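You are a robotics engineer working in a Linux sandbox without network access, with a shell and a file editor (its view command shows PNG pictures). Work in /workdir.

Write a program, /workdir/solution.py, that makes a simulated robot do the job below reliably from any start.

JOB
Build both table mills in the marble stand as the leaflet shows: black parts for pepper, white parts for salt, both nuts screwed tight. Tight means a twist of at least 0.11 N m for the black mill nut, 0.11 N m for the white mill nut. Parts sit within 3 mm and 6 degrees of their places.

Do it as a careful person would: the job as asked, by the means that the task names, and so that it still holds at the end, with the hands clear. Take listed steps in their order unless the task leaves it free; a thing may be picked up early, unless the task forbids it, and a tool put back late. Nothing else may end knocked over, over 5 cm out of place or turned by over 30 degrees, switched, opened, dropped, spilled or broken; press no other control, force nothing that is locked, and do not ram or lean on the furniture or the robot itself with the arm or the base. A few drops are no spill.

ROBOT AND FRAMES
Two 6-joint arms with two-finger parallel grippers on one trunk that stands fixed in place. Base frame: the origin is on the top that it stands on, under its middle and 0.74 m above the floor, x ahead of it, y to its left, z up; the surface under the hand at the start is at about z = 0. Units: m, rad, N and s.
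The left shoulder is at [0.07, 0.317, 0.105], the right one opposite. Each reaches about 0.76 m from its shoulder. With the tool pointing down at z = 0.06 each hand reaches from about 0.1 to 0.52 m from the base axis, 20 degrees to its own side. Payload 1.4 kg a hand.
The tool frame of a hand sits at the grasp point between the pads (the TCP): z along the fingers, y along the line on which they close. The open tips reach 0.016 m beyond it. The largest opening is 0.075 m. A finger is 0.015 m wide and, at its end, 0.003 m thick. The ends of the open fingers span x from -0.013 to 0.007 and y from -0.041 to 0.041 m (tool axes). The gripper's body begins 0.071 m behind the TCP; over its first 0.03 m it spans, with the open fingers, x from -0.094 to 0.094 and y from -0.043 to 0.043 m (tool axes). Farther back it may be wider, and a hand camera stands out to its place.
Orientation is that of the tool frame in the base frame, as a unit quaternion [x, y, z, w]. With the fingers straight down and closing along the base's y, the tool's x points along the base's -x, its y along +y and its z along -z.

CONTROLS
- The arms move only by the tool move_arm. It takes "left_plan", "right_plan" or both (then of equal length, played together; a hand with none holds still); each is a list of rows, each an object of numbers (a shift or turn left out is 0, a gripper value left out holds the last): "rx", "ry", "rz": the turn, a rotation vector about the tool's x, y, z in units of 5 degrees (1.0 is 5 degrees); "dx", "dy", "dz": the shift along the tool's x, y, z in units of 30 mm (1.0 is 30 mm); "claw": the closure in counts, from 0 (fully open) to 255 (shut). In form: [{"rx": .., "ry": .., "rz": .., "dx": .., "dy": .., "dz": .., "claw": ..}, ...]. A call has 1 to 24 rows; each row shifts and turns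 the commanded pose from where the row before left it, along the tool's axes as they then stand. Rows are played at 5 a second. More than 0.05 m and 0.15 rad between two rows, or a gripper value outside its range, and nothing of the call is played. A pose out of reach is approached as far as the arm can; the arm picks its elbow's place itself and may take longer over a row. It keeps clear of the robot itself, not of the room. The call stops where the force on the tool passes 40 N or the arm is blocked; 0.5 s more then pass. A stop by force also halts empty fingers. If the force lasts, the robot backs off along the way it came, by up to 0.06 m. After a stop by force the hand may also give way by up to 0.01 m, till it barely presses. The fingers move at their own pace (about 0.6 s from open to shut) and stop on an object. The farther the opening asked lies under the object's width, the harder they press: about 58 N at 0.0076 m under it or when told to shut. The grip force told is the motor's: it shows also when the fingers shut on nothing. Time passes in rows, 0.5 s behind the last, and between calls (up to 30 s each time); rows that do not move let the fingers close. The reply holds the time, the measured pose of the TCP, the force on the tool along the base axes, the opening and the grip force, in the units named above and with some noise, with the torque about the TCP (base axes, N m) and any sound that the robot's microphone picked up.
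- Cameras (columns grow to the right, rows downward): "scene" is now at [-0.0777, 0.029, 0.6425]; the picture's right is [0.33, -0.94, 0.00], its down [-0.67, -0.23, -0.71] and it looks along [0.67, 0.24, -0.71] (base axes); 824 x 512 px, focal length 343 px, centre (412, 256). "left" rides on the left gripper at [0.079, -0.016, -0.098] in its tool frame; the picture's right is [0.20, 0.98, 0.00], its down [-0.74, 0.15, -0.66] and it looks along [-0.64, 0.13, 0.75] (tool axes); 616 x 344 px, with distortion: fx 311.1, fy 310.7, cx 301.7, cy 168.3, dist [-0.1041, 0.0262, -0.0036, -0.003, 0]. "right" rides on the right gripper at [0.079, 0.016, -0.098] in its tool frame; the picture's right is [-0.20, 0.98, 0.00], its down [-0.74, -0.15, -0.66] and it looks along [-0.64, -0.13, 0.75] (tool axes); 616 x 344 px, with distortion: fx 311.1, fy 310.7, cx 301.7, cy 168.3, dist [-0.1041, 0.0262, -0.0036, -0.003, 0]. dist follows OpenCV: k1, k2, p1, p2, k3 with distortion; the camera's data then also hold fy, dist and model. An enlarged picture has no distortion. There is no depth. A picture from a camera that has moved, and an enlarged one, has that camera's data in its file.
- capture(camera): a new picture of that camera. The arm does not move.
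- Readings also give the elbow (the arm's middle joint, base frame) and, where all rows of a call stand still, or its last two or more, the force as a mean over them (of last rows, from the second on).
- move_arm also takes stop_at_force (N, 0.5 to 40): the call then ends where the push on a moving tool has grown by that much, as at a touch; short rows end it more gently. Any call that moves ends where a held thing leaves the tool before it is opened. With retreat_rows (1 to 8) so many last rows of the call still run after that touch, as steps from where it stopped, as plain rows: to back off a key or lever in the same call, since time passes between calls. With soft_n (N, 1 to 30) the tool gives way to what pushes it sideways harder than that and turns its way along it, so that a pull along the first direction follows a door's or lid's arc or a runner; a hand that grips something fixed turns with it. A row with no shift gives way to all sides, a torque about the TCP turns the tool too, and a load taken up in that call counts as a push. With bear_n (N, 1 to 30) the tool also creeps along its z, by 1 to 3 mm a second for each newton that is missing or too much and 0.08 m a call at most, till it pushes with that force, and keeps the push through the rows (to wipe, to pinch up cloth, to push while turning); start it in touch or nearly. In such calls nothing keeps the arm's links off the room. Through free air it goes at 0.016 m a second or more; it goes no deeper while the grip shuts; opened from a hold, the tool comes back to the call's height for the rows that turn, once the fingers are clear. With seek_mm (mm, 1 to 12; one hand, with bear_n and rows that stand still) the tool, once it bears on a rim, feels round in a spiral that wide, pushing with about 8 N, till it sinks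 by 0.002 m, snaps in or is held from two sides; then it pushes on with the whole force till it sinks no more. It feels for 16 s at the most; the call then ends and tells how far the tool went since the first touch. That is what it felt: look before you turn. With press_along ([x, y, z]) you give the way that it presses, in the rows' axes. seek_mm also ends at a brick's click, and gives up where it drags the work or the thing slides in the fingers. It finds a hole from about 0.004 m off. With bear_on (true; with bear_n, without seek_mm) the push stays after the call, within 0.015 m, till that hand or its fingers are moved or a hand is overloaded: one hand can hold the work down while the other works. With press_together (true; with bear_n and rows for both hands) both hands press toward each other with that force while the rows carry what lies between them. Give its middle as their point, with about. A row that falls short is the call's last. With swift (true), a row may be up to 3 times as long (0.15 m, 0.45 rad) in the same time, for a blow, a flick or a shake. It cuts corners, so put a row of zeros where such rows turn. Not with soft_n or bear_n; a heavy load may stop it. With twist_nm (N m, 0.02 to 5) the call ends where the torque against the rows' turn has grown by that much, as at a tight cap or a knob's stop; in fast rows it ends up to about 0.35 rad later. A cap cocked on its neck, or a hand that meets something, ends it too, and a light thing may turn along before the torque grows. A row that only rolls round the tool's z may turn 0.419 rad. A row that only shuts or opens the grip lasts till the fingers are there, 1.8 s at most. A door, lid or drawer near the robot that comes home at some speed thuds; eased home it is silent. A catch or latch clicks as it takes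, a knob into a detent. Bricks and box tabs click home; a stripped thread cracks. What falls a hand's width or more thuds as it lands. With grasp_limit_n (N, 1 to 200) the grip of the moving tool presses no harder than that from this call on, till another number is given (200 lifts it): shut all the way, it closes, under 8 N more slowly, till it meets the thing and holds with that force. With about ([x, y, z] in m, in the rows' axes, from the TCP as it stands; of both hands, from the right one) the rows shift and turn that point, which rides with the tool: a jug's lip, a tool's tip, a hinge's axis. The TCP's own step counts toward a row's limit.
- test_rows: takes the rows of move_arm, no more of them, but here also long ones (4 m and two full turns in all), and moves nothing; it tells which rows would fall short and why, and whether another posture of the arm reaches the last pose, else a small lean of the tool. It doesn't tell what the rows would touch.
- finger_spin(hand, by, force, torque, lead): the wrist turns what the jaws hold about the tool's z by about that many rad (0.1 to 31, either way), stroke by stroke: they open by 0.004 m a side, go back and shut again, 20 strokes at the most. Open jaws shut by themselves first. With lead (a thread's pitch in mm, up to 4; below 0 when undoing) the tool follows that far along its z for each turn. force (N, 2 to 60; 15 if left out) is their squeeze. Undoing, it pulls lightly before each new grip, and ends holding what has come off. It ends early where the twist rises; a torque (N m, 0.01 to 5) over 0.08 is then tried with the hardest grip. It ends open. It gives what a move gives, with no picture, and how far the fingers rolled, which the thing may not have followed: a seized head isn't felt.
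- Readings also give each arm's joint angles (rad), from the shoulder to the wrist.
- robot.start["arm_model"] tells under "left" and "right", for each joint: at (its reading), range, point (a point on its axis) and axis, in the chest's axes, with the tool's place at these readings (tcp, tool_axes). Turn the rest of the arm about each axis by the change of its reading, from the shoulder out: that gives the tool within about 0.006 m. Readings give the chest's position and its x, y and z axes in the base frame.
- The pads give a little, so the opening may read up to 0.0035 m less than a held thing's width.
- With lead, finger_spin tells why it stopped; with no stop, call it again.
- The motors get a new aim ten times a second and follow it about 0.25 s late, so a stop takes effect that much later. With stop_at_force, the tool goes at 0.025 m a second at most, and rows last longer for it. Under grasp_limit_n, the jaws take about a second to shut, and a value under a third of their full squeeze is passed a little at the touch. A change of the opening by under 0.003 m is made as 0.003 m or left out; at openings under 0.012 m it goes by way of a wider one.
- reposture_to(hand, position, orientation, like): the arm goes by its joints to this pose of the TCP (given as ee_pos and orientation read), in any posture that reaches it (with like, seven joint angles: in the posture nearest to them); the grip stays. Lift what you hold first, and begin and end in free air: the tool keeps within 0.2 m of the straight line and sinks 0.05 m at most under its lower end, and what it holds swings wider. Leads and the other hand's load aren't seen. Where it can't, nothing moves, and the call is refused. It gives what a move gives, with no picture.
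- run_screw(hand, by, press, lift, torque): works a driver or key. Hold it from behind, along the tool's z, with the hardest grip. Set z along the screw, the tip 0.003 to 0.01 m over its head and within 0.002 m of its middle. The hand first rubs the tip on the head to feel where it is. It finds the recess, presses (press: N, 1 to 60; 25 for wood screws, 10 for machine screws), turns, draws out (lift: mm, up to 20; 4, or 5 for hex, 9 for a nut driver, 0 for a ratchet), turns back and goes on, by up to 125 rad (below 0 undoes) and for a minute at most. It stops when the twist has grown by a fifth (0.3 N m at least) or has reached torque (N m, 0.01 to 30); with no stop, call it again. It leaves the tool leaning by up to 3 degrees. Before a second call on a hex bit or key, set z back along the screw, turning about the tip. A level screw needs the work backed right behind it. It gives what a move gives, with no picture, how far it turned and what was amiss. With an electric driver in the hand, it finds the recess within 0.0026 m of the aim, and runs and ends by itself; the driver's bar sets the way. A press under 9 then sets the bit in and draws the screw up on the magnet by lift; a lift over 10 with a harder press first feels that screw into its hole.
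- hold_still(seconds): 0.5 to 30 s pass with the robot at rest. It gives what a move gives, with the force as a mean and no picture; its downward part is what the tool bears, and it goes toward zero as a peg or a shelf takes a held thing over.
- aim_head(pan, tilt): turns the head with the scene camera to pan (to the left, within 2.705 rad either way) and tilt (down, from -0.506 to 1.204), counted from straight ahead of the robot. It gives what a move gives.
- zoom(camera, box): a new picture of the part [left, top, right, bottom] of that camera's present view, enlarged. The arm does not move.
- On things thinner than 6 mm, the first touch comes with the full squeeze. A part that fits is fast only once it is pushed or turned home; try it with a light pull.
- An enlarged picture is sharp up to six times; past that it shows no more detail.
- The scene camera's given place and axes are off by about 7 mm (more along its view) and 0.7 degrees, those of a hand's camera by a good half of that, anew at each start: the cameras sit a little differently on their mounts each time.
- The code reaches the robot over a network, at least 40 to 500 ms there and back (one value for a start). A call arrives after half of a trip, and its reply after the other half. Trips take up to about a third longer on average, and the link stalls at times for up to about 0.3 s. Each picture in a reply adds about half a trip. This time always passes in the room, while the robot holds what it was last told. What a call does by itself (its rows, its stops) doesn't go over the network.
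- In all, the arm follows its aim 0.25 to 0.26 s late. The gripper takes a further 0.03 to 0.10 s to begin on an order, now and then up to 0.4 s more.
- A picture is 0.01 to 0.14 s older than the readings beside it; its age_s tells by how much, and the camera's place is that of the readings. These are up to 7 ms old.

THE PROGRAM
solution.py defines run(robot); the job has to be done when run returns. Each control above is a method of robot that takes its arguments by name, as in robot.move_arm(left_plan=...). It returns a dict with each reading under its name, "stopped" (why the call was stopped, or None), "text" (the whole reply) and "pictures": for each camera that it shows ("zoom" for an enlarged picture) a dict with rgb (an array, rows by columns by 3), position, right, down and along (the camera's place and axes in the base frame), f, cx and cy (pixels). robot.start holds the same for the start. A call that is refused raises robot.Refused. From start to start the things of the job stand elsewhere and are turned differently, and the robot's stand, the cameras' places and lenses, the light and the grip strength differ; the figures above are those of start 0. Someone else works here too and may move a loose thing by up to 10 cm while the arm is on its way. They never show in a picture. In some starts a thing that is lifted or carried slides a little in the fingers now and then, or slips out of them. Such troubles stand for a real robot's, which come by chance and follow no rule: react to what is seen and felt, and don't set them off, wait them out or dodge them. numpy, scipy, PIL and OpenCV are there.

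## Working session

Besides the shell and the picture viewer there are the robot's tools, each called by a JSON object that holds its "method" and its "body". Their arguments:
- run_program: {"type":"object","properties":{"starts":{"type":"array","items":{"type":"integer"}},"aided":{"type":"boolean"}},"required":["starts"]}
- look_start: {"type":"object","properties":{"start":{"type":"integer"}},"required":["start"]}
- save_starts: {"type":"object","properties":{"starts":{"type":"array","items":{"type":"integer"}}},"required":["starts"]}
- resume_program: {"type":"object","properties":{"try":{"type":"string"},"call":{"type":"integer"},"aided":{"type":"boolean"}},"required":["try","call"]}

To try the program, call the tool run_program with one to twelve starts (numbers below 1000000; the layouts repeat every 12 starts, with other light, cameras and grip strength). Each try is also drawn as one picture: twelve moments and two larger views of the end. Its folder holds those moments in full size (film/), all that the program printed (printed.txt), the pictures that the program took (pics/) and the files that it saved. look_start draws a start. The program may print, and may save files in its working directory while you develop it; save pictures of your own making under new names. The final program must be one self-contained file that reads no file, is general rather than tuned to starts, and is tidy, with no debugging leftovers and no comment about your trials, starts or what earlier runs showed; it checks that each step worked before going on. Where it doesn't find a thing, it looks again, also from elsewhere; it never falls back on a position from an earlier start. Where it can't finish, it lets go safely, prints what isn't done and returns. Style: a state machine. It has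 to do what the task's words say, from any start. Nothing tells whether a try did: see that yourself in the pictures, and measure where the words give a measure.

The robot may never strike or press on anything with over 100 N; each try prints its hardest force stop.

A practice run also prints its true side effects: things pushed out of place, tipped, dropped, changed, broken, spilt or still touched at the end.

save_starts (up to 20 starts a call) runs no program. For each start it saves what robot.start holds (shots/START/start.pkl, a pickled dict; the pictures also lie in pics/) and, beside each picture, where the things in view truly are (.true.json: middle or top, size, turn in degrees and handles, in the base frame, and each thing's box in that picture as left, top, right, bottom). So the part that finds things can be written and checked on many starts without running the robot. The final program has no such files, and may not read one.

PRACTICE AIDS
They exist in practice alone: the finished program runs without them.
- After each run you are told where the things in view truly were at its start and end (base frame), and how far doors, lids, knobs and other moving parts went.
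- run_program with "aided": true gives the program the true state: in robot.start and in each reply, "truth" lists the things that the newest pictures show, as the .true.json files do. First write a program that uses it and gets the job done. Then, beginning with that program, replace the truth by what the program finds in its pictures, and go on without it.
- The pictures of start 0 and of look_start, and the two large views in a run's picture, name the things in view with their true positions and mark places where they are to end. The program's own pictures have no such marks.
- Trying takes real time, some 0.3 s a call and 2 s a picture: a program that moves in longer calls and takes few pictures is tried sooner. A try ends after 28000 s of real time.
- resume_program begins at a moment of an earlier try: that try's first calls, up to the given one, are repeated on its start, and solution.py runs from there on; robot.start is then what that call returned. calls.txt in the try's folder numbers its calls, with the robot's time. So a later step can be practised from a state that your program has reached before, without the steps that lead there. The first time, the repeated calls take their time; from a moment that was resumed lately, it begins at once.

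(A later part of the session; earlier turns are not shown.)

```bash
cd /workdir/dev; cat p5_survey.py p6_plan.py
```

```text
# ---------------------------------------------------------------------------------- the survey

class TopView(View):
    """A camera's whole view, laid flat on the table in cells of 1 mm, and what in it is not wood."""

    FAR, LEFT, ROWS, COLUMNS = 0.85, 0.85, 950, 1560

    def __init__(self, camera, tiles):
        size = camera.whole.size
        views = [camera.enlarge((vec(i, j) + 0.5) * size / tiles, tiles) for i in range(tiles) for j in range(tiles)]
        eye = views[0].eye
        super().__init__(dict(rgb=np.zeros((self.ROWS, self.COLUMNS, 3)), position=eye, f=eye[2] / MM,
                              right=(0, -1, 0), down=(-1, 0, 0), along=-UP,
                              cx=(self.LEFT - eye[1]) / MM, cy=(self.FAR - eye[0]) / MM))
        self.x, self.y = self.FAR - (np.arange(self.ROWS) + 0.5) * MM, self.LEFT - (np.arange(self.COLUMNS) + 0.5) * MM
        self.seen = np.zeros((self.ROWS, self.COLUMNS), bool)
        cells = np.stack(np.broadcast_arrays(self.x[:, None], self.y, 0.0), axis=-1).astype(np.float32)
        for view in views:
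            pixels = view.project(cells).astype(np.float32)
            inside = view.holds(pixels, -1.5)
            self.rgb[inside] = cv2.remap(view.rgb, pixels, None, cv2.INTER_LINEAR, borderMode=cv2.BORDER_REPLICATE)[inside]
            self.seen |= inside
        self.tell_from_wood()

    def tell_from_wood(self):
        smooth = cv2.GaussianBlur(self.rgb, (0, 0), 0.9) + 1.0
        few = smooth[::4, ::4][self.seen[::4, ::4] & (self.x[::4, None] < 0.6) & (np.abs(self.y[::4]) < 0.6)]
        warmth = few[:, 0] / few[:, 2]
        warm = few[(warmth > np.percentile(warmth, 55)) & (norm(few) > np.median(norm(few)))]
        self.wood = unit(np.median(unit(warm), axis=0)).astype(np.float32)
        light = smooth @ self.wood
        tint = norm(smooth - light[..., None] * self.wood) / np.maximum(light, 0.3 * np.median(norm(warm)))
        woody = ((tint < 0.04) & self.seen & (light > 0.3 * np.median(norm(warm))))[::4, ::4].astype(np.float32) + 1e-4
        around = cv2.GaussianBlur(light[::4, ::4] * woody, (0, 0), 6) / cv2.GaussianBlur(woody, (0, 0), 6)
        self.light = light / cv2.resize(around, light.shape[::-1])
        self.green = smooth[..., 1] / smooth[..., 0] / (self.wood[1] / self.wood[0])
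        self.red = self.seen & (self.green < 0.6) & (self.light > 0.3)
        self.foreign = self.seen * np.maximum(np.clip((tint - 0.035) / 0.07, 0, 1), np.clip((0.58 - self.light) / 0.2, 0, 1))

    def shadow(self, solids, grow=0):
        """The cells that these solids cover."""
        mask = np.zeros(self.seen.shape, np.uint8)
        for shape, pose in solids:
            for corners in pose.point(shape.hulls):
                corners[:, 2] = np.minimum(corners[:, 2], self.eye[2] - 0.03)
                cv2.fillConvexPoly(mask, cv2.convexHull(np.round(self.project(corners)).astype(np.int32)), 1)
        return cv2.dilate(mask, disc(grow)) > 0

    def blobs(self, image, sigma):
        """How much each cell is the middle of a bright round spot of about this size."""
        shrink = max(1, int(sigma / 3))
        small = cv2.GaussianBlur(image.astype(np.float32), (0, 0), sigma)[::shrink, ::shrink]
        xx, yy, xy = (cv2.Sobel(small, cv2.CV_32F, *order) / 4 for order in ((2, 0), (0, 2), (1, 1)))
        roundness = -(xx + yy) / 2 - np.hypot((xx - yy) / 2, xy)
        spread = np.float32([[1 / shrink, 0, 0], [0, 1 / shrink, 0]])
        return cv2.warpAffine(roundness, spread, image.shape[::-1], flags=cv2.INTER_LINEAR | cv2.WARP_INVERSE_MAP) * (sigma / shrink) ** 2

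    def patches(self, mask, least):
        """The outlines, as points on the table, of the mask's patches of at least this many cells."""
        outlines = cv2.findContours(mask.astype(np.uint8), cv2.RETR_EXTERNAL, cv2.CHAIN_APPROX_NONE)[0]
        return [self.on_plane(outline[:, 0].astype(float)) for outline in outlines if cv2.contourArea(outline) >= least]


def disc(radius):
    return cv2.getStructuringElement(cv2.MORPH_ELLIPSE, (2 * radius + 1,) * 2)


def opened(mask, kernel):
    return cv2.morphologyEx(mask.astype(np.uint8), cv2.MORPH_OPEN, kernel) > 0


def prism(outline, height):
    return Block([(x / MM, y / MM, z) for x, y, *_ in outline for z in (0, height / MM)]), ORIGIN


def find_room(top):
    """The wall on the left, the wall ahead and the leaflets that lean before it."""
    x = np.arange(0.15, 0.6, 0.004)
    ys, slopes = np.arange(0.38, 0.84, MM), np.linspace(-0.04, 0.04, 9)
    lines = np.stack(np.broadcast_arrays(x, ys[:, None, None] + slopes[:, None] * (x - 0.35), 0.0), axis=-1)
    light = np.log(cv2.GaussianBlur(top.rgb.sum(axis=2), (0, 0), 1.5) + 10)
    inner, outer = (top.project(lines + (0, side * 0.004, 0)) for side in (-1, 1))
    step = np.median((top.sample(light, inner) - top.sample(light, outer)) * top.sample(np.float32(top.seen), outer), axis=-1).max(axis=1)
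    left = ys[np.argmax(step)] if step.max() > 0.1 else top.LEFT
    between = (top.y < left - 0.05) & (top.y > -0.4)
    walled = (top.foreign[:, between] > 0.4).mean(axis=1) > 0.9
    ahead = top.x[walled & (top.x > 0.4)].min(initial=top.FAR)
    room = [prism([(x, y) for x in (-0.4, 1.2) for y in (left, 1.4)], 1.0),
            prism([(x, y) for x in (ahead - 0.02, 1.4) for y in (-1.4, 1.4)], 1.0)]
    paper = (top.foreign > 0.4) & (top.x[:, None] < ahead) & (top.x[:, None] > 0.3) & (top.y < left)
    paper = opened(cv2.morphologyEx(paper.astype(np.uint8), cv2.MORPH_CLOSE, disc(2)), np.ones((140, 75), np.uint8))
    for outline in top.patches(paper, 0):
        if outline[:, 0].max() > ahead - 0.01:
            room.append(leaflet_on(outline))
    return room


def leaflet_on(outline):
    """A leaning leaflet whose foot is the longest straight stretch on the near side of this outline."""
    near = outline[outline[:, 0] < outline[:, 0].max() - 0.1]
    feet = [(np.round((near[:, 0] - slope * near[:, 1]) / 0.004), slope) for slope in np.linspace(-0.15, 0.15, 31)]
    rank, slope = max(feet, key=lambda foot: np.unique(foot[0], return_counts=True)[1].max())
    values, counts = np.unique(rank, return_counts=True)
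    foot = values[np.argmax(counts)] * 0.004
    ys = near[np.abs(near[:, 0] - slope * near[:, 1] - foot) < 0.012, 1]
    ends = (ys.min() - (0.3 if ys.min() < -0.5 else 0.0), ys.max())
    corners = [(foot + slope * y + back, y, z) for y in ends for back, z in ((0, 0), (0.15, 0.265), (0.2, 0.265), (0.2, 0))]
    return Block(np.array(corners) / MM), ORIGIN


def find_stand(top, world, arms):
    """Finds the marble stand, and which of its wells has the white label."""
    marble = opened((top.green > 1.2) & (top.light > 0.35) & top.seen & ~top.shadow(world.BODY + world.room + arms), disc(4))
    guesses = [world.stand] if world.stand else []
    for outline in top.patches(cv2.morphologyEx(marble.astype(np.uint8), cv2.MORPH_CLOSE, disc(8)), 5000):
        middle, sides, angle = cv2.minAreaRect(np.float32(outline[:, :2]))
        middle = at_height(top.on_plane(top.project(at_height(middle, 0)), 0.8 * STAND.height), 0)
        guesses += [Pose(middle, rot(UP * np.radians(angle + 90 * (sides[0] < sides[1]) + turn))) for turn in (0, 180)]
    letters = np.mgrid[-0.025:0.025:40j, -0.008:0.008:12j, 0:0:1j].reshape(3, -1).T
    built = [mill for mill in world.mills if mill.parts]
    found = []
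    for guess in guesses:
        mills = [(mill.shape, Pose(guess.point(world.stand.local(mill.well)))) for mill in built]
        fit = Fit(top, STAND, guess, vec(0.008, 0.008, 0.0003), vec(0.002, 0.002, 0.06), mills + arms).run()
        shades = [top.sample(top.rgb, top.project(fit.pose.point(label + letters))).sum(axis=1) for label in LABELS]
        ink = [np.percentile(shade, 95) / np.percentile(shade, 55) - 1 for shade in shades]
        found.append((fit.score + min(0.2, max(ink)), fit.pose, ink))
    score, pose, ink = max(found, key=lambda entry: entry[0], default=(0.0, None, None))
    if score < 0.7 or not (built or np.ptp(ink) > 0.1):
        raise Trouble("the marble stand and its labels are not in sight")
    wells = [world.stand.local(mill.well) for mill in world.mills] if built else [WELLS[i] for i in np.argsort(ink)]
    world.stand = Pose(at_height(pose.p, 0), rot(UP * bearing(pose.R[:, 0])))
    for mill, well in zip(world.mills, wells):
        mill.well = world.stand.point(well)


def find_board(top, camera, hidden):
    """The pose of the wooden parts board, known by its row of pegs; None if there is none."""
    spots = np.clip(top.blobs(np.clip(1 - top.light, 0, 0.5), 2.5), 0, 0.08) * ~hidden
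    spots = cv2.dilate(spots, disc(2))[::2, ::2]
    rows = []
    for angle in np.arange(0, np.pi, 0.035):
        shifts = [top.project(level(angle) * peg[0] + UP * 0.014) - top.project(UP * 0.014) for peg in PEGS]
        total = sum(np.roll(spots, np.round(-shift[::-1] / 2).astype(int), axis=(0, 1)) for shift in shifts)
        rows.append((total.max(), angle, np.unravel_index(total.argmax(), total.shape)))
    for _, angle, (row, column) in sorted(rows, reverse=True)[:3]:
        guess = Pose(at_height(top.on_plane(vec(column, row) * 2, 0.014), 0), rot(UP * angle))
        view = camera.look(guess.point(BOARD.corners), 0.02)
        fit = Fit(view, BOARD, guess, vec(0.004, 0.004, 0.001), vec(0.003, 0.003, 0.04)).run()
        if fit.score > 0.5:
            return fit.pose
    return None


def colour_of(fit):
    return "white" if fit.paleness() > 1.1 else "black"


def stances(kind, lying):
    """The axes that a part may have on the table, each with the height of the part's middle."""
    shape = SHAPES[kind]
    either_way = shape.reversible
    if lying:
        return [(level(angle), shape.radius) for angle in np.arange(0, np.pi * (2 - either_way), np.pi / 6)]
    return [(axis, shape.height / 2) for axis in ([UP] if either_way or kind == "jar" else [UP, -UP])]


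class Spot:
    """A round patch in a top view that may be a part."""

    KINDS = {19: ("jar", "crown"), 9: ("ring", "cone", "nut"), 4: ("spring",)}      # by the patch's size in cells

    def __init__(self, top, cell, size, floor, promise):
        self.top, self.cell, self.size, self.floor, self.promise = top, cell, size, floor, promise
        self.index, self.view, self.best = (int(cell[1]), int(cell[0])), None, None

    def guesses(self, kind, lying):
        shape = SHAPES[kind]
        marks = {"jar": (0.092, 0.045), "crown": (0.05, 0.025)}.get(kind, (0.6 * shape.height,))
        for (axis, height), mark in itertools.product(stances(kind, lying), marks):
            point = self.top.on_plane(self.cell, self.floor + height + axis[2] * (mark - shape.height / 2))
            yield Pose.along(point - axis * mark, axis)

    def try_out(self, camera, kinds, lying, screens, slack):
        """Fits these kinds of part here, and keeps the best."""
        reach = {4: 0.025, 9: 0.04, 19: 0.1}[self.size]
        for kind in set(kinds) & set(self.KINDS[self.size]):
            self.view = self.view or camera.look(self.top.on_plane(self.cell, self.floor + 0.5 * reach), reach)
            for guess in self.guesses(kind, lying):
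                tilt = vec(0.05, 0.05, 0.2) if lying else slack
                spread = lopsided(guess.p - self.view.eye, 0.001 + 0.2 * slack, 0.002 + 0.0006 * self.size)
                fit = Fit(self.view, SHAPES[kind], guess, spread, tilt, screens)
                thing = self.judge(kind, fit.run(1 if lying else 2))
                if self.best is None or thing.score > self.best.score:
                    self.best = thing

    def judge(self, kind, fit):
        """Weighs a fit by its edges and by whether the part's body differs from the wood."""
        fill = self.top.sample(self.top.foreign, self.top.project(fit.skin())).mean() / (0.25 if kind in STEEL else 0.55)
        thing = Thing(kind, colour_of(fit), fit.pose, fit.score * min(1.0, fill) * min(1.0, fit.share / 0.6))
        axis = unit(fit.pose.axis * (vec(1, 1, 0) if thing.lying else UP))
        middle = self.top.on_plane(self.top.project(thing.middle), self.floor + thing.rest_height)
        thing.pose = Pose.along(middle - axis * thing.shape.height / 2, axis)
        thing.score -= 0.0 if thing.upright else 0.05
        return thing


class Survey:
    """Finds the loose parts in a camera's top view. `slack` (rad) tells how truly that camera is placed."""

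    SURE, LIKELY = 0.72, 0.57

    def __init__(self, camera, top, world, screens, slack, credible):
        self.camera, self.top, self.world, self.slack, self.credible = camera, top, world, slack, credible
        self.screens = world.furniture() + screens
        self.hidden = top.shadow(self.screens) | ~top.seen
        self.other_job = ((ndimage.distance_transform_edt(~opened(top.red, disc(4))) < 10)
                          | (ndimage.distance_transform_edt(~opened(top.red, disc(25))) < 110)) & top.red.any()
        self.things, self.known = [], []

    def free(self):
        known = [(thing.shape, thing.pose) for thing in self.things] + self.world.pegs()
        return ~(self.hidden | self.top.shadow(known, 2))

    def covers(self, points):
        """Whether a small part at each of these points would have shown in full."""
        unseen = cv2.dilate(np.uint8(~self.free()), disc(18))
        return self.top.sample(np.float32(unseen), self.top.project(points)) < 0.5

    def spots(self, size):
        """The round patches of this size that have wood around them and that nothing explains yet."""
        top, free = self.top, self.free()
        odd = top.foreign * free
        crowd = np.float32(top.foreign > 0.3) * (0.5 + 0.5 * np.float32(free))
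        roundness = top.blobs(odd, size)
        peaks = (roundness == cv2.dilate(roundness, np.ones((3 * size,) * 2))) & (roundness > (0.05 if size < 9 else 0.11))
        around, spots = np.array(circle(0, 0, 0, 1))[:, :2], []
        for row, column in zip(*np.nonzero(peaks & free & ~self.other_job)):
            cell = vec(column, row)
            filled = np.mean([top.sample(odd, cell + around * size * reach) for reach in (0.4, 0.8, 1.2)])
            alone = 1 - np.mean(top.sample(crowd, cell + around * (2.3 * size + 6)))
            if filled > 0.5 and alone > (0.7 if size < 9 else 0.4) and self.world.within_reach(top.on_plane(cell)):
                spots.append(Spot(top, cell, size, self.world.floor(top.on_plane(cell, 0.015)), alone + filled))
        return sorted(spots, key=lambda spot: -spot.promise)[:16]

    def run(self, wanted):
        """Looks for the `wanted` parts: standing ones first, from large to small, then lying ones."""
        doubtful = []
        for size, kinds in Spot.KINDS.items():
            for spot in self.spots(size):
                if any(kind in kinds for kind, _ in less(wanted, self.things)) and self.free()[spot.index]:
                    spot.try_out(self.camera, kinds, False, self.screens, self.slack)
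                    if spot.best.among(self.known) or not self.credible(spot.best):
                        continue
                    if spot.best.score > self.SURE:
                        self.things.append(spot.best)
                    else:
                        doubtful.append(spot)
        lacking = [kind for kind, _ in less(wanted, self.things)]
        for spot in doubtful:
            if self.free()[spot.index]:
                spot.try_out(self.camera, lacking, True, self.screens, self.slack)
        for spot in sorted(doubtful, key=lambda spot: -spot.best.score - 0.3 * spot.promise):
            needed = (spot.best.kind, spot.best.colour) in less(wanted, self.things)
            if needed and spot.best.score > self.LIKELY and self.free()[spot.index] and self.credible(spot.best):
                self.things.append(spot.best)
        return self.things

    def clutter(self, known):
        """Blocks that enclose whatever else is on the table; what is broad may also be tall."""
        rest = opened((self.top.foreign > 0.5) & self.free() & ~self.top.shadow(self.screens + [(thing.shape, thing.pose) for thing in known], 12), disc(5))
        broad = opened(rest, disc(36))
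        return [prism(outline[::3], height) for mask, height in ((rest, 0.035), (broad, 0.21))
                for outline in self.top.patches(mask, 150) if self.world.within_reach(outline).any()]

# ---------------------------------------------------------------------------------- planning

PARK = vec(0.0, -0.5, 1.1, 0.97, 0.0, 0.0)      # out of the head camera's sight of the table
TURNS = np.arange(-np.pi, np.pi, np.pi / 18)


def grid(*ranges):
    return [values.ravel() for values in np.meshgrid(*ranges, indexing="ij")]


def filling(shape):
    """Small balls (x, y, z, radius) just under a part's skin."""
    return np.array([(*point, 3) for r, low, high in shape.drums
                     for z in np.linspace(low + 3, high - 3, int((high - low) / 25) + 2)
                     for point in circle(0, 0, z, r - 3)[:40:5 if r > 7 else 40]]) * MM


class Planner:
    """Judges an arm's postures against solids, and finds ways among them."""

    MARGIN = 0.012

    def __init__(self, arm, solids, opening, chance):
        self.arm, self.chain, self.solids, self.chance = arm, arm.chain, solids, chance
        self.carried = self.chain.hand_balls(opening)
        self.carried[:, 3] += np.minimum(0.06 * norm(self.carried[:, :3] - TIPS), 0.01)
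        if arm.load:
            load = filling(arm.load.shape)
            self.carried = np.vstack([self.carried, np.c_[arm.grip.point(load[:, :3]), load[:, 3]]])

    def room(self, q):
        """For each posture, the least gap to a solid or to the arm itself, and the lowest point's height."""
        centres, radii = self.chain.balls(q, self.carried)
        hand, upper = slice(0, len(self.carried) + 2, 3), slice(-5, None)
        own = norm(centres[..., hand, None, :] - centres[..., None, upper, :]) - radii[hand, None] - radii[upper]
        gaps = np.minimum(clearance(self.solids, centres[..., :-2, :], radii[:-2]), own.min(axis=(-1, -2)))
        return gaps, (centres[..., 2] - radii).min(axis=-1)

    def judge(self, p, R, floor=0.0):
        """Takes rows of tool poses. Gives their postures and, by row, the least slack and room."""
        q, slack = self.chain.solve(p, np.broadcast_to(R, p.shape + (3,)))
        slack = slack.min(axis=1)
        room = np.full(len(p), -1.0)
        if (slack > 0.04).any():
            gaps, lowest = self.room(q[slack > 0.04])
            room[slack > 0.04] = np.where(lowest.min(axis=1) > floor - 0.004, gaps.min(axis=1), -1.0)
        return q, slack, room

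    @staticmethod
    def discomfort(slack, room):
        return 3 * np.maximum(0.25 - slack, 0) + 80 * np.maximum(0.012 - room, 0) + 300 * np.maximum(0.002 - room, 0)

    def near(self, q):
        """Postures above and behind this one."""
        p, R = self.chain.links(q)[:2]
        shifts = np.array([way * length for way in (UP, -R[:, 2]) for length in (0.03, 0.07, 0.12)])
        moved, slack = self.chain.solve(p + shifts, np.broadcast_to(R, (len(shifts), 3, 3)))
        raised = [q + vec(0, -back, fold, 0, 0, 0) for back in (0.2, 0.45, 0.8) for fold in (0.0, 0.6 * back)]
        return list(moved[slack > 0]) + raised + [vec(q[0], -0.3, 1.3, 1.2, 0, 0)]

    def passable(self, a, b, ends, margin):
        """Whether the even move from a to b keeps the margin; near the `ends` of the way, less will do."""
        count = int(max(norm(self.chain.links(a)[0] - self.chain.links(b)[0]) / 0.01, np.abs(b - a).max() / 0.03)) + 2
        q = np.linspace(a, b, count)
        p, _, (*_, wrist), _ = self.chain.links(q)
        out = np.sum((wrist - self.chain.base)[:, :2] * np.c_[np.cos(q[:, 0]), np.sin(q[:, 0])], axis=1)
        needed = np.min([gap - 0.002 + 0.25 * norm(p - place) for place, gap in ends], axis=0)
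        return out.min() > 0.04 and np.all(np.minimum(*self.room(q)) > np.minimum(needed, margin))

    def route(self, goal):
        """The shortest free way from the arm's posture to this one, over a growing set of stops."""
        stops = [self.arm.posture, goal]
        ends = [(self.chain.links(q)[0], min(gaps[0] for gaps in self.room(q[None]))) for q in stops]
        stops += [np.clip(q, Chain.LOW + 0.05, Chain.HIGH - 0.05) for end in stops for q in self.near(end)]
        for margin in self.MARGIN * vec(1.5, 1.0, 0.7, 0.4):
            q = np.array(stops)
            q = q[(np.minimum(*self.room(q)) > margin / 2) | (np.arange(len(q)) < 2)]
            p = self.chain.links(q)[0]
            lengths, free = cdist(p, p) + 0.1 * cdist(q, q) + 0.03, set()
            while (before := shortest_path(lengths, indices=1, return_predecessors=True)[1])[0] >= 0:
                way = [0]
                while way[-1] != 1:
                    way.append(before[way[-1]])
                for i, j in zip(way, way[1:]):
                    if (i, j) not in free and not self.passable(q[i], q[j], ends, margin):
                        lengths[i, j] = lengths[j, i] = 0.0
                        break
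                    free.add((i, j))
                else:
                    return q[way]
            more = q[self.chance.integers(len(q), size=16)] + self.chance.normal(0, 0.25, (16, 6))
            stops += list(np.clip(more, Chain.LOW + 0.05, Chain.HIGH - 0.05))
        raise Trouble(f"there is no free way for the {self.arm.name} arm")

    def vantage(self, points, screens, leans, across=None):
        """A posture from which the hand's camera sees these points well; if asked, from `across` a line of sight."""
        camera = self.arm.camera
        yaw, lean, distance = grid(TURNS + self.chance.uniform(0, 0.17), leans, (0.21, 0.25, 0.3, 0.36, 0.44))
        R = pointing(yaw, lean)
        sight = R @ camera.sight
        eyes = points.mean(axis=0) - distance[:, None] * sight
        q, slack, room = self.judge((eyes - R @ camera.place)[:, None], R[:, None], floor=0.03)
        good = (room > 0.02) & (slack > 0.1)
        if not good.any():
            return np.inf, None
        hidden = [np.any([shape.hides(pose, eyes[good], point) for shape, pose in screens], axis=0) for point in points]
        cost = 4 * np.mean(hidden, axis=0) + 2.5 * distance[good] + 10 * (0.04 - room[good]) + np.maximum(0.3 - slack[good], 0)
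        if across is not None:
            cost += 2 * (sight[good] @ across) ** 2
        return cost.min(), q[good][np.argmin(cost), 0]


class Crew:
    """The arms and the head camera, with what they know of the table."""

    def __init__(self, robot):
        self.link = Link(robot)
        self.left, self.right = self.arms = Arm(self.link, "left", 1), Arm(self.link, "right", -1)
        self.world, self.head, self.chance = World(), None, np.random.default_rng(0)

    def planner(self, arm, opening=None, without=()):
        other = self.right if arm is self.left else self.left
        return Planner(arm, self.world.solids(without) + [other.body()], opening or arm.opening, self.chance)

    def travel(self, arm, posture):
        arm.sweep(self.planner(arm).route(posture))
        goal = Pose(*arm.chain.links(posture)[:2])
        if norm(arm.pose.p - goal.p) > 0.03:
            raise Trouble(f"the {arm.name} arm did not get to where it was sent")
        arm.check_load()

    def park(self, arm):
        if np.abs(arm.posture - PARK).max() > 0.15:
            self.travel(arm, PARK)

    def wake(self):
        """Raises both hands straight off the table, parks them and trues all cameras."""
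        for arm in self.arms:
            tips, yaw = arm.pose.point(TIPS), arm.posture[0]
            arm.slide(tips_at(tips + 0.03 * UP, pointing(yaw, 0.15)))
            arm.slide(tips_at(at_height(tips, 0.22) - 0.02 * level(yaw), pointing(yaw, 0.55)))
            arm.camera.true_up()
            arm.sweep([arm.posture, PARK])
            arm.camera.true_up()
        self.head = HeadCamera(self.link)
```

```bash
cd /workdir/dev; cat p7_scout.py p8_pick.py p9_job.py
```

```text
# ---------------------------------------------------------------------------------- looking about

def steep(points, eye):
    return unit(eye - points)[..., 2] > 0.67


class Scout:
    """Keeps the world up to date."""

    def __init__(self, crew):
        self.crew, self.world = crew, crew.world
        self.last_glance = self.blind = self.lost_at = None
        self.mistaken = []      # Things that a close look did not bear out

    def credible(self, thing):
        return not any(thing.kind == other.kind and norm(thing.middle - other.middle) < 0.015 for other in self.mistaken)

    def survey(self):
        """Looks over the whole table with the head camera."""
        world, head = self.world, self.crew.head
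        top = TopView(head, 3)
        arms = [arm.body(0.85) for arm in self.crew.arms]
        world.room = world.room or find_room(top)
        find_stand(top, world, arms)
        survey = Survey(head, top, world, arms, 0.01, self.credible)
        world.board = find_board(top, head, survey.hidden) or world.board
        screens = survey.screens + [(thing.shape, thing.pose) for thing in world.loose if thing.kind == "jar"]
        kept = [thing for thing in world.loose if thing.hidden(screens, top.eye)]
        found = survey.run(less(world.wanted(), kept + [arm.load for arm in self.crew.arms if arm.load]))
        same = {new: old for new in found for old in world.loose if old.tries and norm(new.middle - old.middle) < 0.012}
        world.loose = [same.get(thing, thing) for thing in found] + [thing for thing in kept if not thing.among(found)]
        world.clutter = survey.clutter(kept)
        cells = np.stack(grid(np.arange(0, 0.7, 0.015), np.arange(-0.5, 0.8, 0.015), [0.008]), axis=1)
        cells = cells[world.within_reach(cells) & (clearance(world.solids(), cells[:, None], 0.0) > 0.004)]
        self.blind = cells[~survey.covers(cells)]
        self.last_glance = self.glance()

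    def glance(self):
        arms = [arm.body(1.2) for arm in self.crew.arms]
        return TopView(self.crew.head, 1), arms, list(self.world.loose)

    def unchanged(self):
        """Whether a glance shows the table as it was, but for what the arms did since."""
        (before, arms_before, things), (now, arms, _) = self.last_glance, self.glance()
        taken = [(thing.shape, thing.pose) for thing in things if thing not in self.world.loose]
        mills = [(drum(36, 165), Pose(mill.well)) for mill in self.world.mills]
        expected = now.shadow(arms_before + arms + taken + mills + self.world.room, 14)
        changed = opened(np.abs(now.foreign - before.foreign) > 0.5, disc(3)) & ~expected
        self.last_glance = now, arms, list(self.world.loose)
        return not changed.any()

    def outlook(self, arm, worth):
        """The posture from which a hand's camera looks steeply down on the most of the blind cells, and their worth."""
        planner = self.crew.planner(arm, WIDEST)
        q = self.crew.chance.uniform((-1.9, -0.8, 0.7, 0.5, -1.1, -1.95), (1.9, 1.1, 2.2, 1.45, 1.1, 1.95), (6000, 6))
        p, R = arm.chain.links(q)[:2]
        eyes = p + R @ arm.camera.place
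        fit = ((R @ arm.camera.sight)[:, 2] < -0.7) & (eyes[:, 2] > 0.2) & (eyes[:, 2] < 0.45)
        fit[fit] = np.minimum(*planner.room(q[fit])) > 0.03
        q, p, R, eyes = q[fit], p[fit], R[fit], eyes[fit]
        framed = arm.camera.frames((self.blind - p[:, None]) @ R) & steep(self.blind, eyes[:, None])
        views = []
        for i in np.argsort(-(framed @ worth))[:30]:
            cells = self.blind[framed[i]]
            hidden = np.any([shape.hides(pose, cells, eyes[i]) for shape, pose in planner.solids], axis=0)
            views.append((worth[framed[i]] @ ~hidden, q[i], arm))
        return max(views, key=lambda view: view[0])

    def search(self):
        """Looks with a hand's camera at what no camera has seen yet, first near where a part was lost; tells whether any such is left."""
        crew, world = self.crew, self.world
        worth = np.exp(-(norm(self.blind - world.stand.p) / 0.45) ** 2)
        worth += 10 * np.exp(-(norm((self.blind - self.lost_at)[:, :2]) / 0.12) ** 2) if self.lost_at is not None else 0
        gain, posture, arm = max((self.outlook(arm, worth) for arm in crew.arms), key=lambda view: view[0])
        if gain < 0.8:
            return False
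        arm.open(WIDEST)
        crew.travel(arm, posture)
        top = TopView(arm.camera, 2)
        survey = Survey(arm.camera, top, world, [arm.body(0.85) for arm in crew.arms], 0.06, self.credible)
        survey.known = world.loose
        world.loose += survey.run(less(world.wanted(), world.loose))
        looked_at = arm.camera.frames(arm.pose.local(self.blind)) & (crew.chance.random(len(self.blind)) < 0.5)
        self.blind = self.blind[~(steep(self.blind, top.eye) & (survey.covers(self.blind) | looked_at))]
        return True

# ---------------------------------------------------------------------------------- picking and putting down

HOLDS = {"jar": 0.076, "spring": 0.011, "ring": 0.012, "cone": 0.011, "crown": 0.025, "nut": 0.005}  # fingertips' height
TOPPLES = {"jar": 0.25, "spring": 0.55, "ring": 0.8, "cone": 0.5, "crown": 0.65, "nut": 0.8}   # tilts that it rights itself from
GRIP_FORCE = 30
# Heights of a part's underside over the well's floor: where it may catch on its way in, each with how
# truly it has to be in line there; and where it is let go.
GATES = {"jar": [(0.014, 0.8 * MM)], "spring": [(0.148, 1.0 * MM)], "ring": [(0.148, 3 * MM), (0.102, 0.7 * MM)],
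         "cone": [(0.148, 0.7 * MM), (0.140, 0.5 * MM)], "crown": [(0.148, 3 * MM), (0.104, 0.6 * MM)], "nut": [(0.149, 0.6 * MM)]}
HOVERS = {kind: gates[0][0] + 0.025 for kind, gates in GATES.items()}
RELEASES = {"jar": 0.0, "spring": 0.099, "ring": 0.096, "cone": 0.116, "crown": 0.090, "nut": 0.146}


class Gone(Trouble):
    """A part is not where it was thought to be."""


def table_leans(kind):
    """The leans at which the hand can bring a part down on the table."""
    return np.arange(-0.5, {"jar": 1.21, "crown": 0.76}.get(kind, 0.66), 0.05)


class Picker:
    """Takes parts off the table and puts them down again."""

    BACK = 0.08     # how far behind a grasp the hand stops for its first look

    def __init__(self, crew):
        self.crew, self.world = crew, crew.world

    def leans_over(self, mill, kind, leans):
        """Which of these leans let the left hand bring a part over its mill."""
        yaw, lean = grid(TURNS, leans)
        R = pointing(yaw, lean)
        tips = mill.well + UP * (HOLDS[kind] + HOVERS[kind])
        slack = self.crew.left.chain.solve(tips - R @ TIPS, R)[1].reshape(len(TURNS), -1)
        return (slack > 0.15).sum(axis=0) >= (7 if kind == "nut" else 3)

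    def grasp(self, arm, thing, mill):
        """The cost and the tool's pose of this arm's best grasp, one that fits the part in or serves toward it."""
        shape, kind, axis = thing.shape, thing.kind, thing.pose.axis
        floor = thing.middle[2] - thing.rest_height
        yaws = bearing(axis) + vec(0, np.pi) if thing.lying else TURNS + self.crew.chance.uniform(0, 0.17)
        leans = np.arange(0.5 if kind == "jar" else 0.1, 0.66, 0.05) if thing.upright else np.arange(-0.5, 0.66, 0.05)
        yaw, lean = grid(yaws, leans)
        R = pointing(yaw, lean)
        if thing.upright:
            tips = thing.pose.on_axis(HOLDS[kind])
            direct = np.tile(self.leans_over(mill, kind, leans), len(yaws)) & (arm is self.crew.left)
            cost = np.abs(lean - 0.35) + 1.5 * ~direct
        else:
            tips = at_height(thing.middle, floor + min(HOLDS[kind], HOLDS["nut"] if shape.height < 0.03 else 1))
            if thing.lying:
                depth = np.clip((shape.radius - 0.001 - 0.008 * np.abs(np.sin(lean))) / np.cos(lean), 0, 0.012)
                tips = thing.pose.on_axis(min(shape.height / 2, 0.065)) + R[..., 2] * depth[:, None]
            up = -np.einsum("nij,i->nj", R, axis)
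            wanted = np.arctan2(up[:, 0], up[:, 2])[:, None] + np.pi * np.arange(1 + shape.reversible)
            cost = 3 * np.abs(wrap(wanted[..., None] - table_leans(kind))).min(axis=(1, 2))
        p = tips - R @ TIPS
        ways = [p - R[..., 2] * back for back in np.linspace(0, self.BACK, 5)] + [p + UP * 0.03]
        planner = self.crew.planner(arm, thing.opening, without=(thing, BOARD if floor > 0.005 else None, STAND if floor > 0.02 else None))
        q, slack, room = planner.judge(np.stack(ways, axis=1), R[:, None], floor)
        cost = cost + planner.discomfort(slack, room) + 0.25 * np.abs(q[:, 0, 5]) + self.crew.chance.uniform(0, 0.1 + thing.tries, len(p))
        best = np.argmin(cost)
        return cost[best], Pose(p[best], R[best])

    def choose(self, things, mill):
        """The arm, the part and the grasp that promise the least trouble."""
        options = [(*self.grasp(arm, thing, mill), arm, thing) for thing in things for arm in self.crew.arms]
        cost, grasp, arm, thing = min(options, key=lambda option: option[0] + option[3].tries - option[3].score)
        if cost > 12:
            thing.tries += 1
            raise Trouble(f"neither hand can get at the {thing}")
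        return arm, thing, grasp

    def look(self, arm, shape, guess, spread, tilt, others=()):
        view = arm.camera.look(guess.point(shape.corners), 1.5 * spread + 0.003)
        return Fit(view, shape, guess, spread, tilt, screens=arm.fingers() + list(others)).run()

    def recognise(self, arm, thing):
        """Finds the part from where the hand waits; it may be of a like kind, or lie otherwise than was thought."""
        screens = arm.fingers() + self.world.furniture()
        view = arm.camera.look(thing.pose.point(thing.shape.corners), 0.04)
        first = Fit(view, thing.shape, thing.pose, 0.014, 0.07, screens=screens).run(4)
        view = arm.camera.look(first.pose.point(thing.shape.corners), 0.012 + thing.shape.radius / 2)
        middle = first.pose.on_axis(thing.shape.height / 2)
        kinds = next(kinds for kinds in Spot.KINDS.values() if thing.kind in kinds)
        fits = [(thing.kind, Fit(view, thing.shape, first.pose, 0.003, 0.04, screens).run())]
        large, spread = thing.shape.radius > 0.02, lopsided(middle - view.eye, 0.008, 0.004)
        for lying in (False, True):
            if fits[0][1].score > (0.65 if large else 0.8) and lying and not thing.lying:
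                break
            for kind in [thing.kind] if lying or large else kinds:
                for axis, height in stances(kind, lying):
                    point = view.on_plane(view.project(middle), middle[2] - thing.rest_height + height)
                    guess = Pose.along(point - axis * SHAPES[kind].height / 2, axis)
                    fits.append((kind, Fit(view, SHAPES[kind], guess, spread, vec(0.07, 0.07, 0.2), screens).run(1)))
        self.fits = fits
        kind, fit = max(fits, key=lambda entry: entry[1].evidence)
        if fit.score < 0.55 or fit.share < 0.35:
            raise Gone(f"the {thing} is not where it was seen")
        return Thing(kind, colour_of(fit), fit.pose, fit.score)

    def pick(self, arm, thing, grasp):
        """Goes to the part and takes it. If it turns out to differ from what was known, only notes that."""
        thing.tries += 0.3
        arm.open(thing.opening)
        waiting = grasp.shifted(-grasp.axis * self.BACK)
        self.crew.travel(arm, arm.chain.solve(waiting.p, waiting.R)[0])
        seen = self.recognise(arm, thing)
        if seen.shape.reversible and seen.pose.axis @ thing.pose.axis < 0:
            seen.pose = Pose.along(seen.pose.on_axis(seen.shape.height), -seen.pose.axis)
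        if str(seen) != str(thing) or angle_between(seen.pose.axis, thing.pose.axis) > 0.4 or norm(seen.middle - thing.middle) > 0.03:
            self.world.replace(thing, seen)
            return False
        turn = turn_onto(thing.pose.axis, seen.pose.axis)
        grip = grasp.turned(turn, thing.middle).shifted(seen.middle - thing.middle).inverse() * seen.pose
        self.close_in(arm, thing, seen.pose, grip)
        self.world.loose.remove(thing)
        arm.slide(arm.pose.shifted(UP * 0.03), step=0.008)
        arm.check_load()
        arm.review_grip()
        return True

    def close_in(self, arm, thing, pose, grip):
        """Steers the open hand, by its camera, until the part lies in it as `grip` says, and shuts it."""
        for back in (0.035, 0.012, 0.0, 0.0, 0.0):
            goal = pose * grip.inverse()
            touched = arm.slide(goal.shifted(-goal.axis * back), step=0.008 if back else 0.004, stop_at_force=None if back > 0.02 else 12)
            fit = self.look(arm, thing.shape, pose, 0.005 if back > 0.02 else 0.003, 0.02)
            if fit.score < 0.45:
                raise Trouble(f"the {thing} was lost from sight")
            pose = fit.pose
            miss = norm(arm.pose.local(pose.on_axis(thing.shape.height / 2)) - grip.on_axis(thing.shape.height / 2))
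            if not back and miss < (0.003 if touched else 0.0013):
                break
        if miss > 0.005:
            raise Trouble(f"the fingers did not get round the {thing}")
        arm.take(thing, pose, GRIP_FORCE)

    def put_down(self, arm):
        """Stands the held part, as upright as the hand can, on a free spot that suits the left hand."""
        thing, world = arm.load, self.world
        shape, grip = thing.shape, arm.grip
        spots = np.stack(grid(np.arange(0.16, 0.5, 0.02), np.arange(-0.16, 0.6, 0.02), [0.012]), axis=1)
        reach = norm((spots - self.crew.left.chain.base)[:, :2])
        space = clearance(world.solids(), spots[:, None], shape.radius, most=0.07)
        merit = space - 0.2 * np.abs(reach - 0.33) - 0.05 * norm(spots - arm.pose.p)
        merit[(space < 0.02) | (reach < 0.2) | (reach > 0.5) | (norm(spots - arm.chain.base) > 0.58)] = -1
        order = np.argsort(-merit)[:60:3]
        leans = table_leans(thing.kind)
        heights = pointing(0.0, leans)[:, 2] @ grip.axis
        leans = leans[np.argsort(-(np.abs(heights) if shape.reversible else heights))[:4]]
        number, yaw, lean = grid(order, TURNS[::2], leans)
        R = pointing(yaw, lean)
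        axis = R @ grip.axis
        tilt = np.arccos(np.abs(axis[:, 2]) if shape.reversible else axis[:, 2])
        outward = np.sum(unit(axis * vec(1, 1, 0)) * unit(spots[number] - self.crew.left.chain.base), axis=1)
        cost = 4 * tilt - 20 * merit[number] + np.where(tilt > TOPPLES[thing.kind], 3 - outward, 0)
        p = spots[number] - R @ grip.on_axis(shape.height / 2)
        p[:, 2] = -(grip.point(shape.corners) @ R[:, 2].T).min(axis=0)
        ways = np.stack([p, p + UP * 0.025, p - R[..., 2] * 0.06], axis=1)
        planner = self.crew.planner(arm, thing.opening)
        q, slack, room = planner.judge(ways, R[:, None])
        cost += planner.discomfort(slack, room) + 0.25 * np.abs(q[:, 0, 5])
        best = np.argmin(cost)
        if room[best] < 0:
            raise Trouble(f"there is no free spot for the {thing}")
        self.crew.travel(arm, q[best, 1])
        arm.settle(Pose(p[best] + UP * 0.014, R[best]), 0.002)
        arm.slide(Pose(p[best] - UP * 0.016, R[best]), step=0.002, stop_at_force=6)
        thing.pose = arm.pose * grip
        arm.let_go()
        arm.slide(arm.pose.shifted(-arm.pose.axis * 0.06), step=0.01)
        world.replace(None, thing)

# ---------------------------------------------------------------------------------- the job

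class Job:
    """The state machine: each state is a method that does its work and returns the next state."""

    MOST_TROUBLES = 10      # on one step

    def __init__(self, robot):
        self.crew = Crew(robot)
        self.world = self.crew.world
        self.scout, self.picker, self.fitter = Scout(self.crew), Picker(self.crew), Fitter(self.crew)
        self.mill = self.arm = self.thing = self.grasp = None       # what is being worked on
        self.troubles = 0

    def run(self):
        state = self.wake
        while state:
            try:
                state = state()
            except Trouble as trouble:
                print(f"{state.__name__}: {trouble}")
                self.troubles += 1
                state = self.recover if self.troubles <= self.MOST_TROUBLES else self.give_up

    def wake(self):
        self.crew.wake()
        return self.survey

    def survey(self):
        for arm in self.crew.arms:
            if not arm.load:
                self.crew.park(arm)
        self.scout.survey()
        return self.deliver if self.arm and self.arm.load else self.choose

    def choose(self):
        """Takes the leaflet's steps in their order, each for both mills."""
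        for arm in self.crew.arms:
            self.crew.park(arm)
        if not self.scout.unchanged():
            return self.survey
        loose_nuts = [mill for mill in self.world.mills if not mill.needs() and not mill.tight]
        if loose_nuts:
            self.mill = loose_nuts[0]
            return self.screw
        if not self.world.wanted():
            return self.inspect
        most = max(len(mill.needs()) for mill in self.world.mills)
        for self.mill in (mill for mill in self.world.mills if len(mill.needs()) == most):
            things = [thing for thing in self.world.loose if (thing.kind, thing.colour) == self.mill.needs()[0]]
            if things:
                self.arm, self.thing, self.grasp = self.picker.choose(things, self.mill)
                return self.pick
        return self.search

    def search(self):
        while not any(str(thing) == "{1} {0}".format(*self.mill.needs()[0]) for thing in self.world.loose):
            if not self.scout.search():
                self.scout.mistaken.clear()
                self.troubles += 3
                raise Trouble("a {1} {0} is nowhere to be seen".format(*self.mill.needs()[0]))
        return self.choose

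    def pick(self):
        self.scout.lost_at = self.thing.middle
        try:
            return self.deliver if self.picker.pick(self.arm, self.thing, self.grasp) else self.choose
        except Gone:
            self.world.loose.remove(self.thing)
            self.scout.mistaken.append(self.thing)
            raise

    def deliver(self):
        """Fits the part in; or, if this hand cannot do so as it holds it, stands it up for the left hand."""
        arm, thing = self.arm, self.arm.load
        berth = self.fitter.berth(self.mill, thing.kind, arm.grip) if arm is self.crew.left and thing.tries < 2 else None
        if berth is None:
            self.picker.put_down(arm)
            return self.survey
        thing.tries += 1
        self.fitter.fit_in(self.mill, berth)
        print(f"the {thing} is in the {self.mill}")
        self.troubles = 0
        self.crew.park(self.crew.right)
        return self.screw if thing.kind == "nut" else self.choose

    def screw(self):
        self.fitter.screw(self.mill)
        print(f"the nut of the {self.mill} is tight")
        self.troubles = 0
        return self.choose

    def inspect(self):
        for mill in self.world.mills:
            view = self.crew.head.look(mill.well + mill.shape.corners, 0.02)
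            fit = Fit(view, mill.shape, Pose(mill.well), 0.005, 0.05, screens=[(STAND, self.world.stand)]).run()
            if fit.score < 0.4 or angle_between(fit.pose.axis, UP) > 0.1:
                print(f"not done: the {mill} does not seem to stand straight in its well")
        print("both mills are built")

    def recover(self):
        """Frees the hands from where they are, and looks again."""
        for arm in self.crew.arms:
            if arm.load and not (arm.holding() and (arm.load.kind, arm.load.colour) in self.mill.needs()):
                arm.let_go()
            tips = arm.pose.point(TIPS)
            over = [mill for mill in self.world.mills if mill.well is not None and norm((tips - mill.well)[:2]) < 0.03]
            if arm.load and over:
                rise = over[0].well[2] + HOVERS[arm.load.kind] - (arm.pose * arm.grip).p[2]
                arm.slide(arm.pose.shifted(UP * max(rise, 0.0)), step=0.006)
            elif not arm.load and (over or tips[2] < 0.1):
                arm.slide(arm.pose.shifted(-arm.pose.axis * 0.05), step=0.008)
        return self.survey

    def give_up(self):
        for arm in self.crew.arms:
            for step in (self.picker.put_down, self.crew.park)[arm.load is None:]:
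                try:
                    step(arm)
                except Trouble as trouble:
                    print(trouble)
        for mill in self.world.mills:
            if not mill.tight:
                lacking = ", ".join(kind for kind, _ in mill.needs())
                print(f"not done: the {mill} lacks its {lacking}" if lacking else f"not done: the nut of the {mill} is not tight")


def run(robot):
    Job(robot).run()
```

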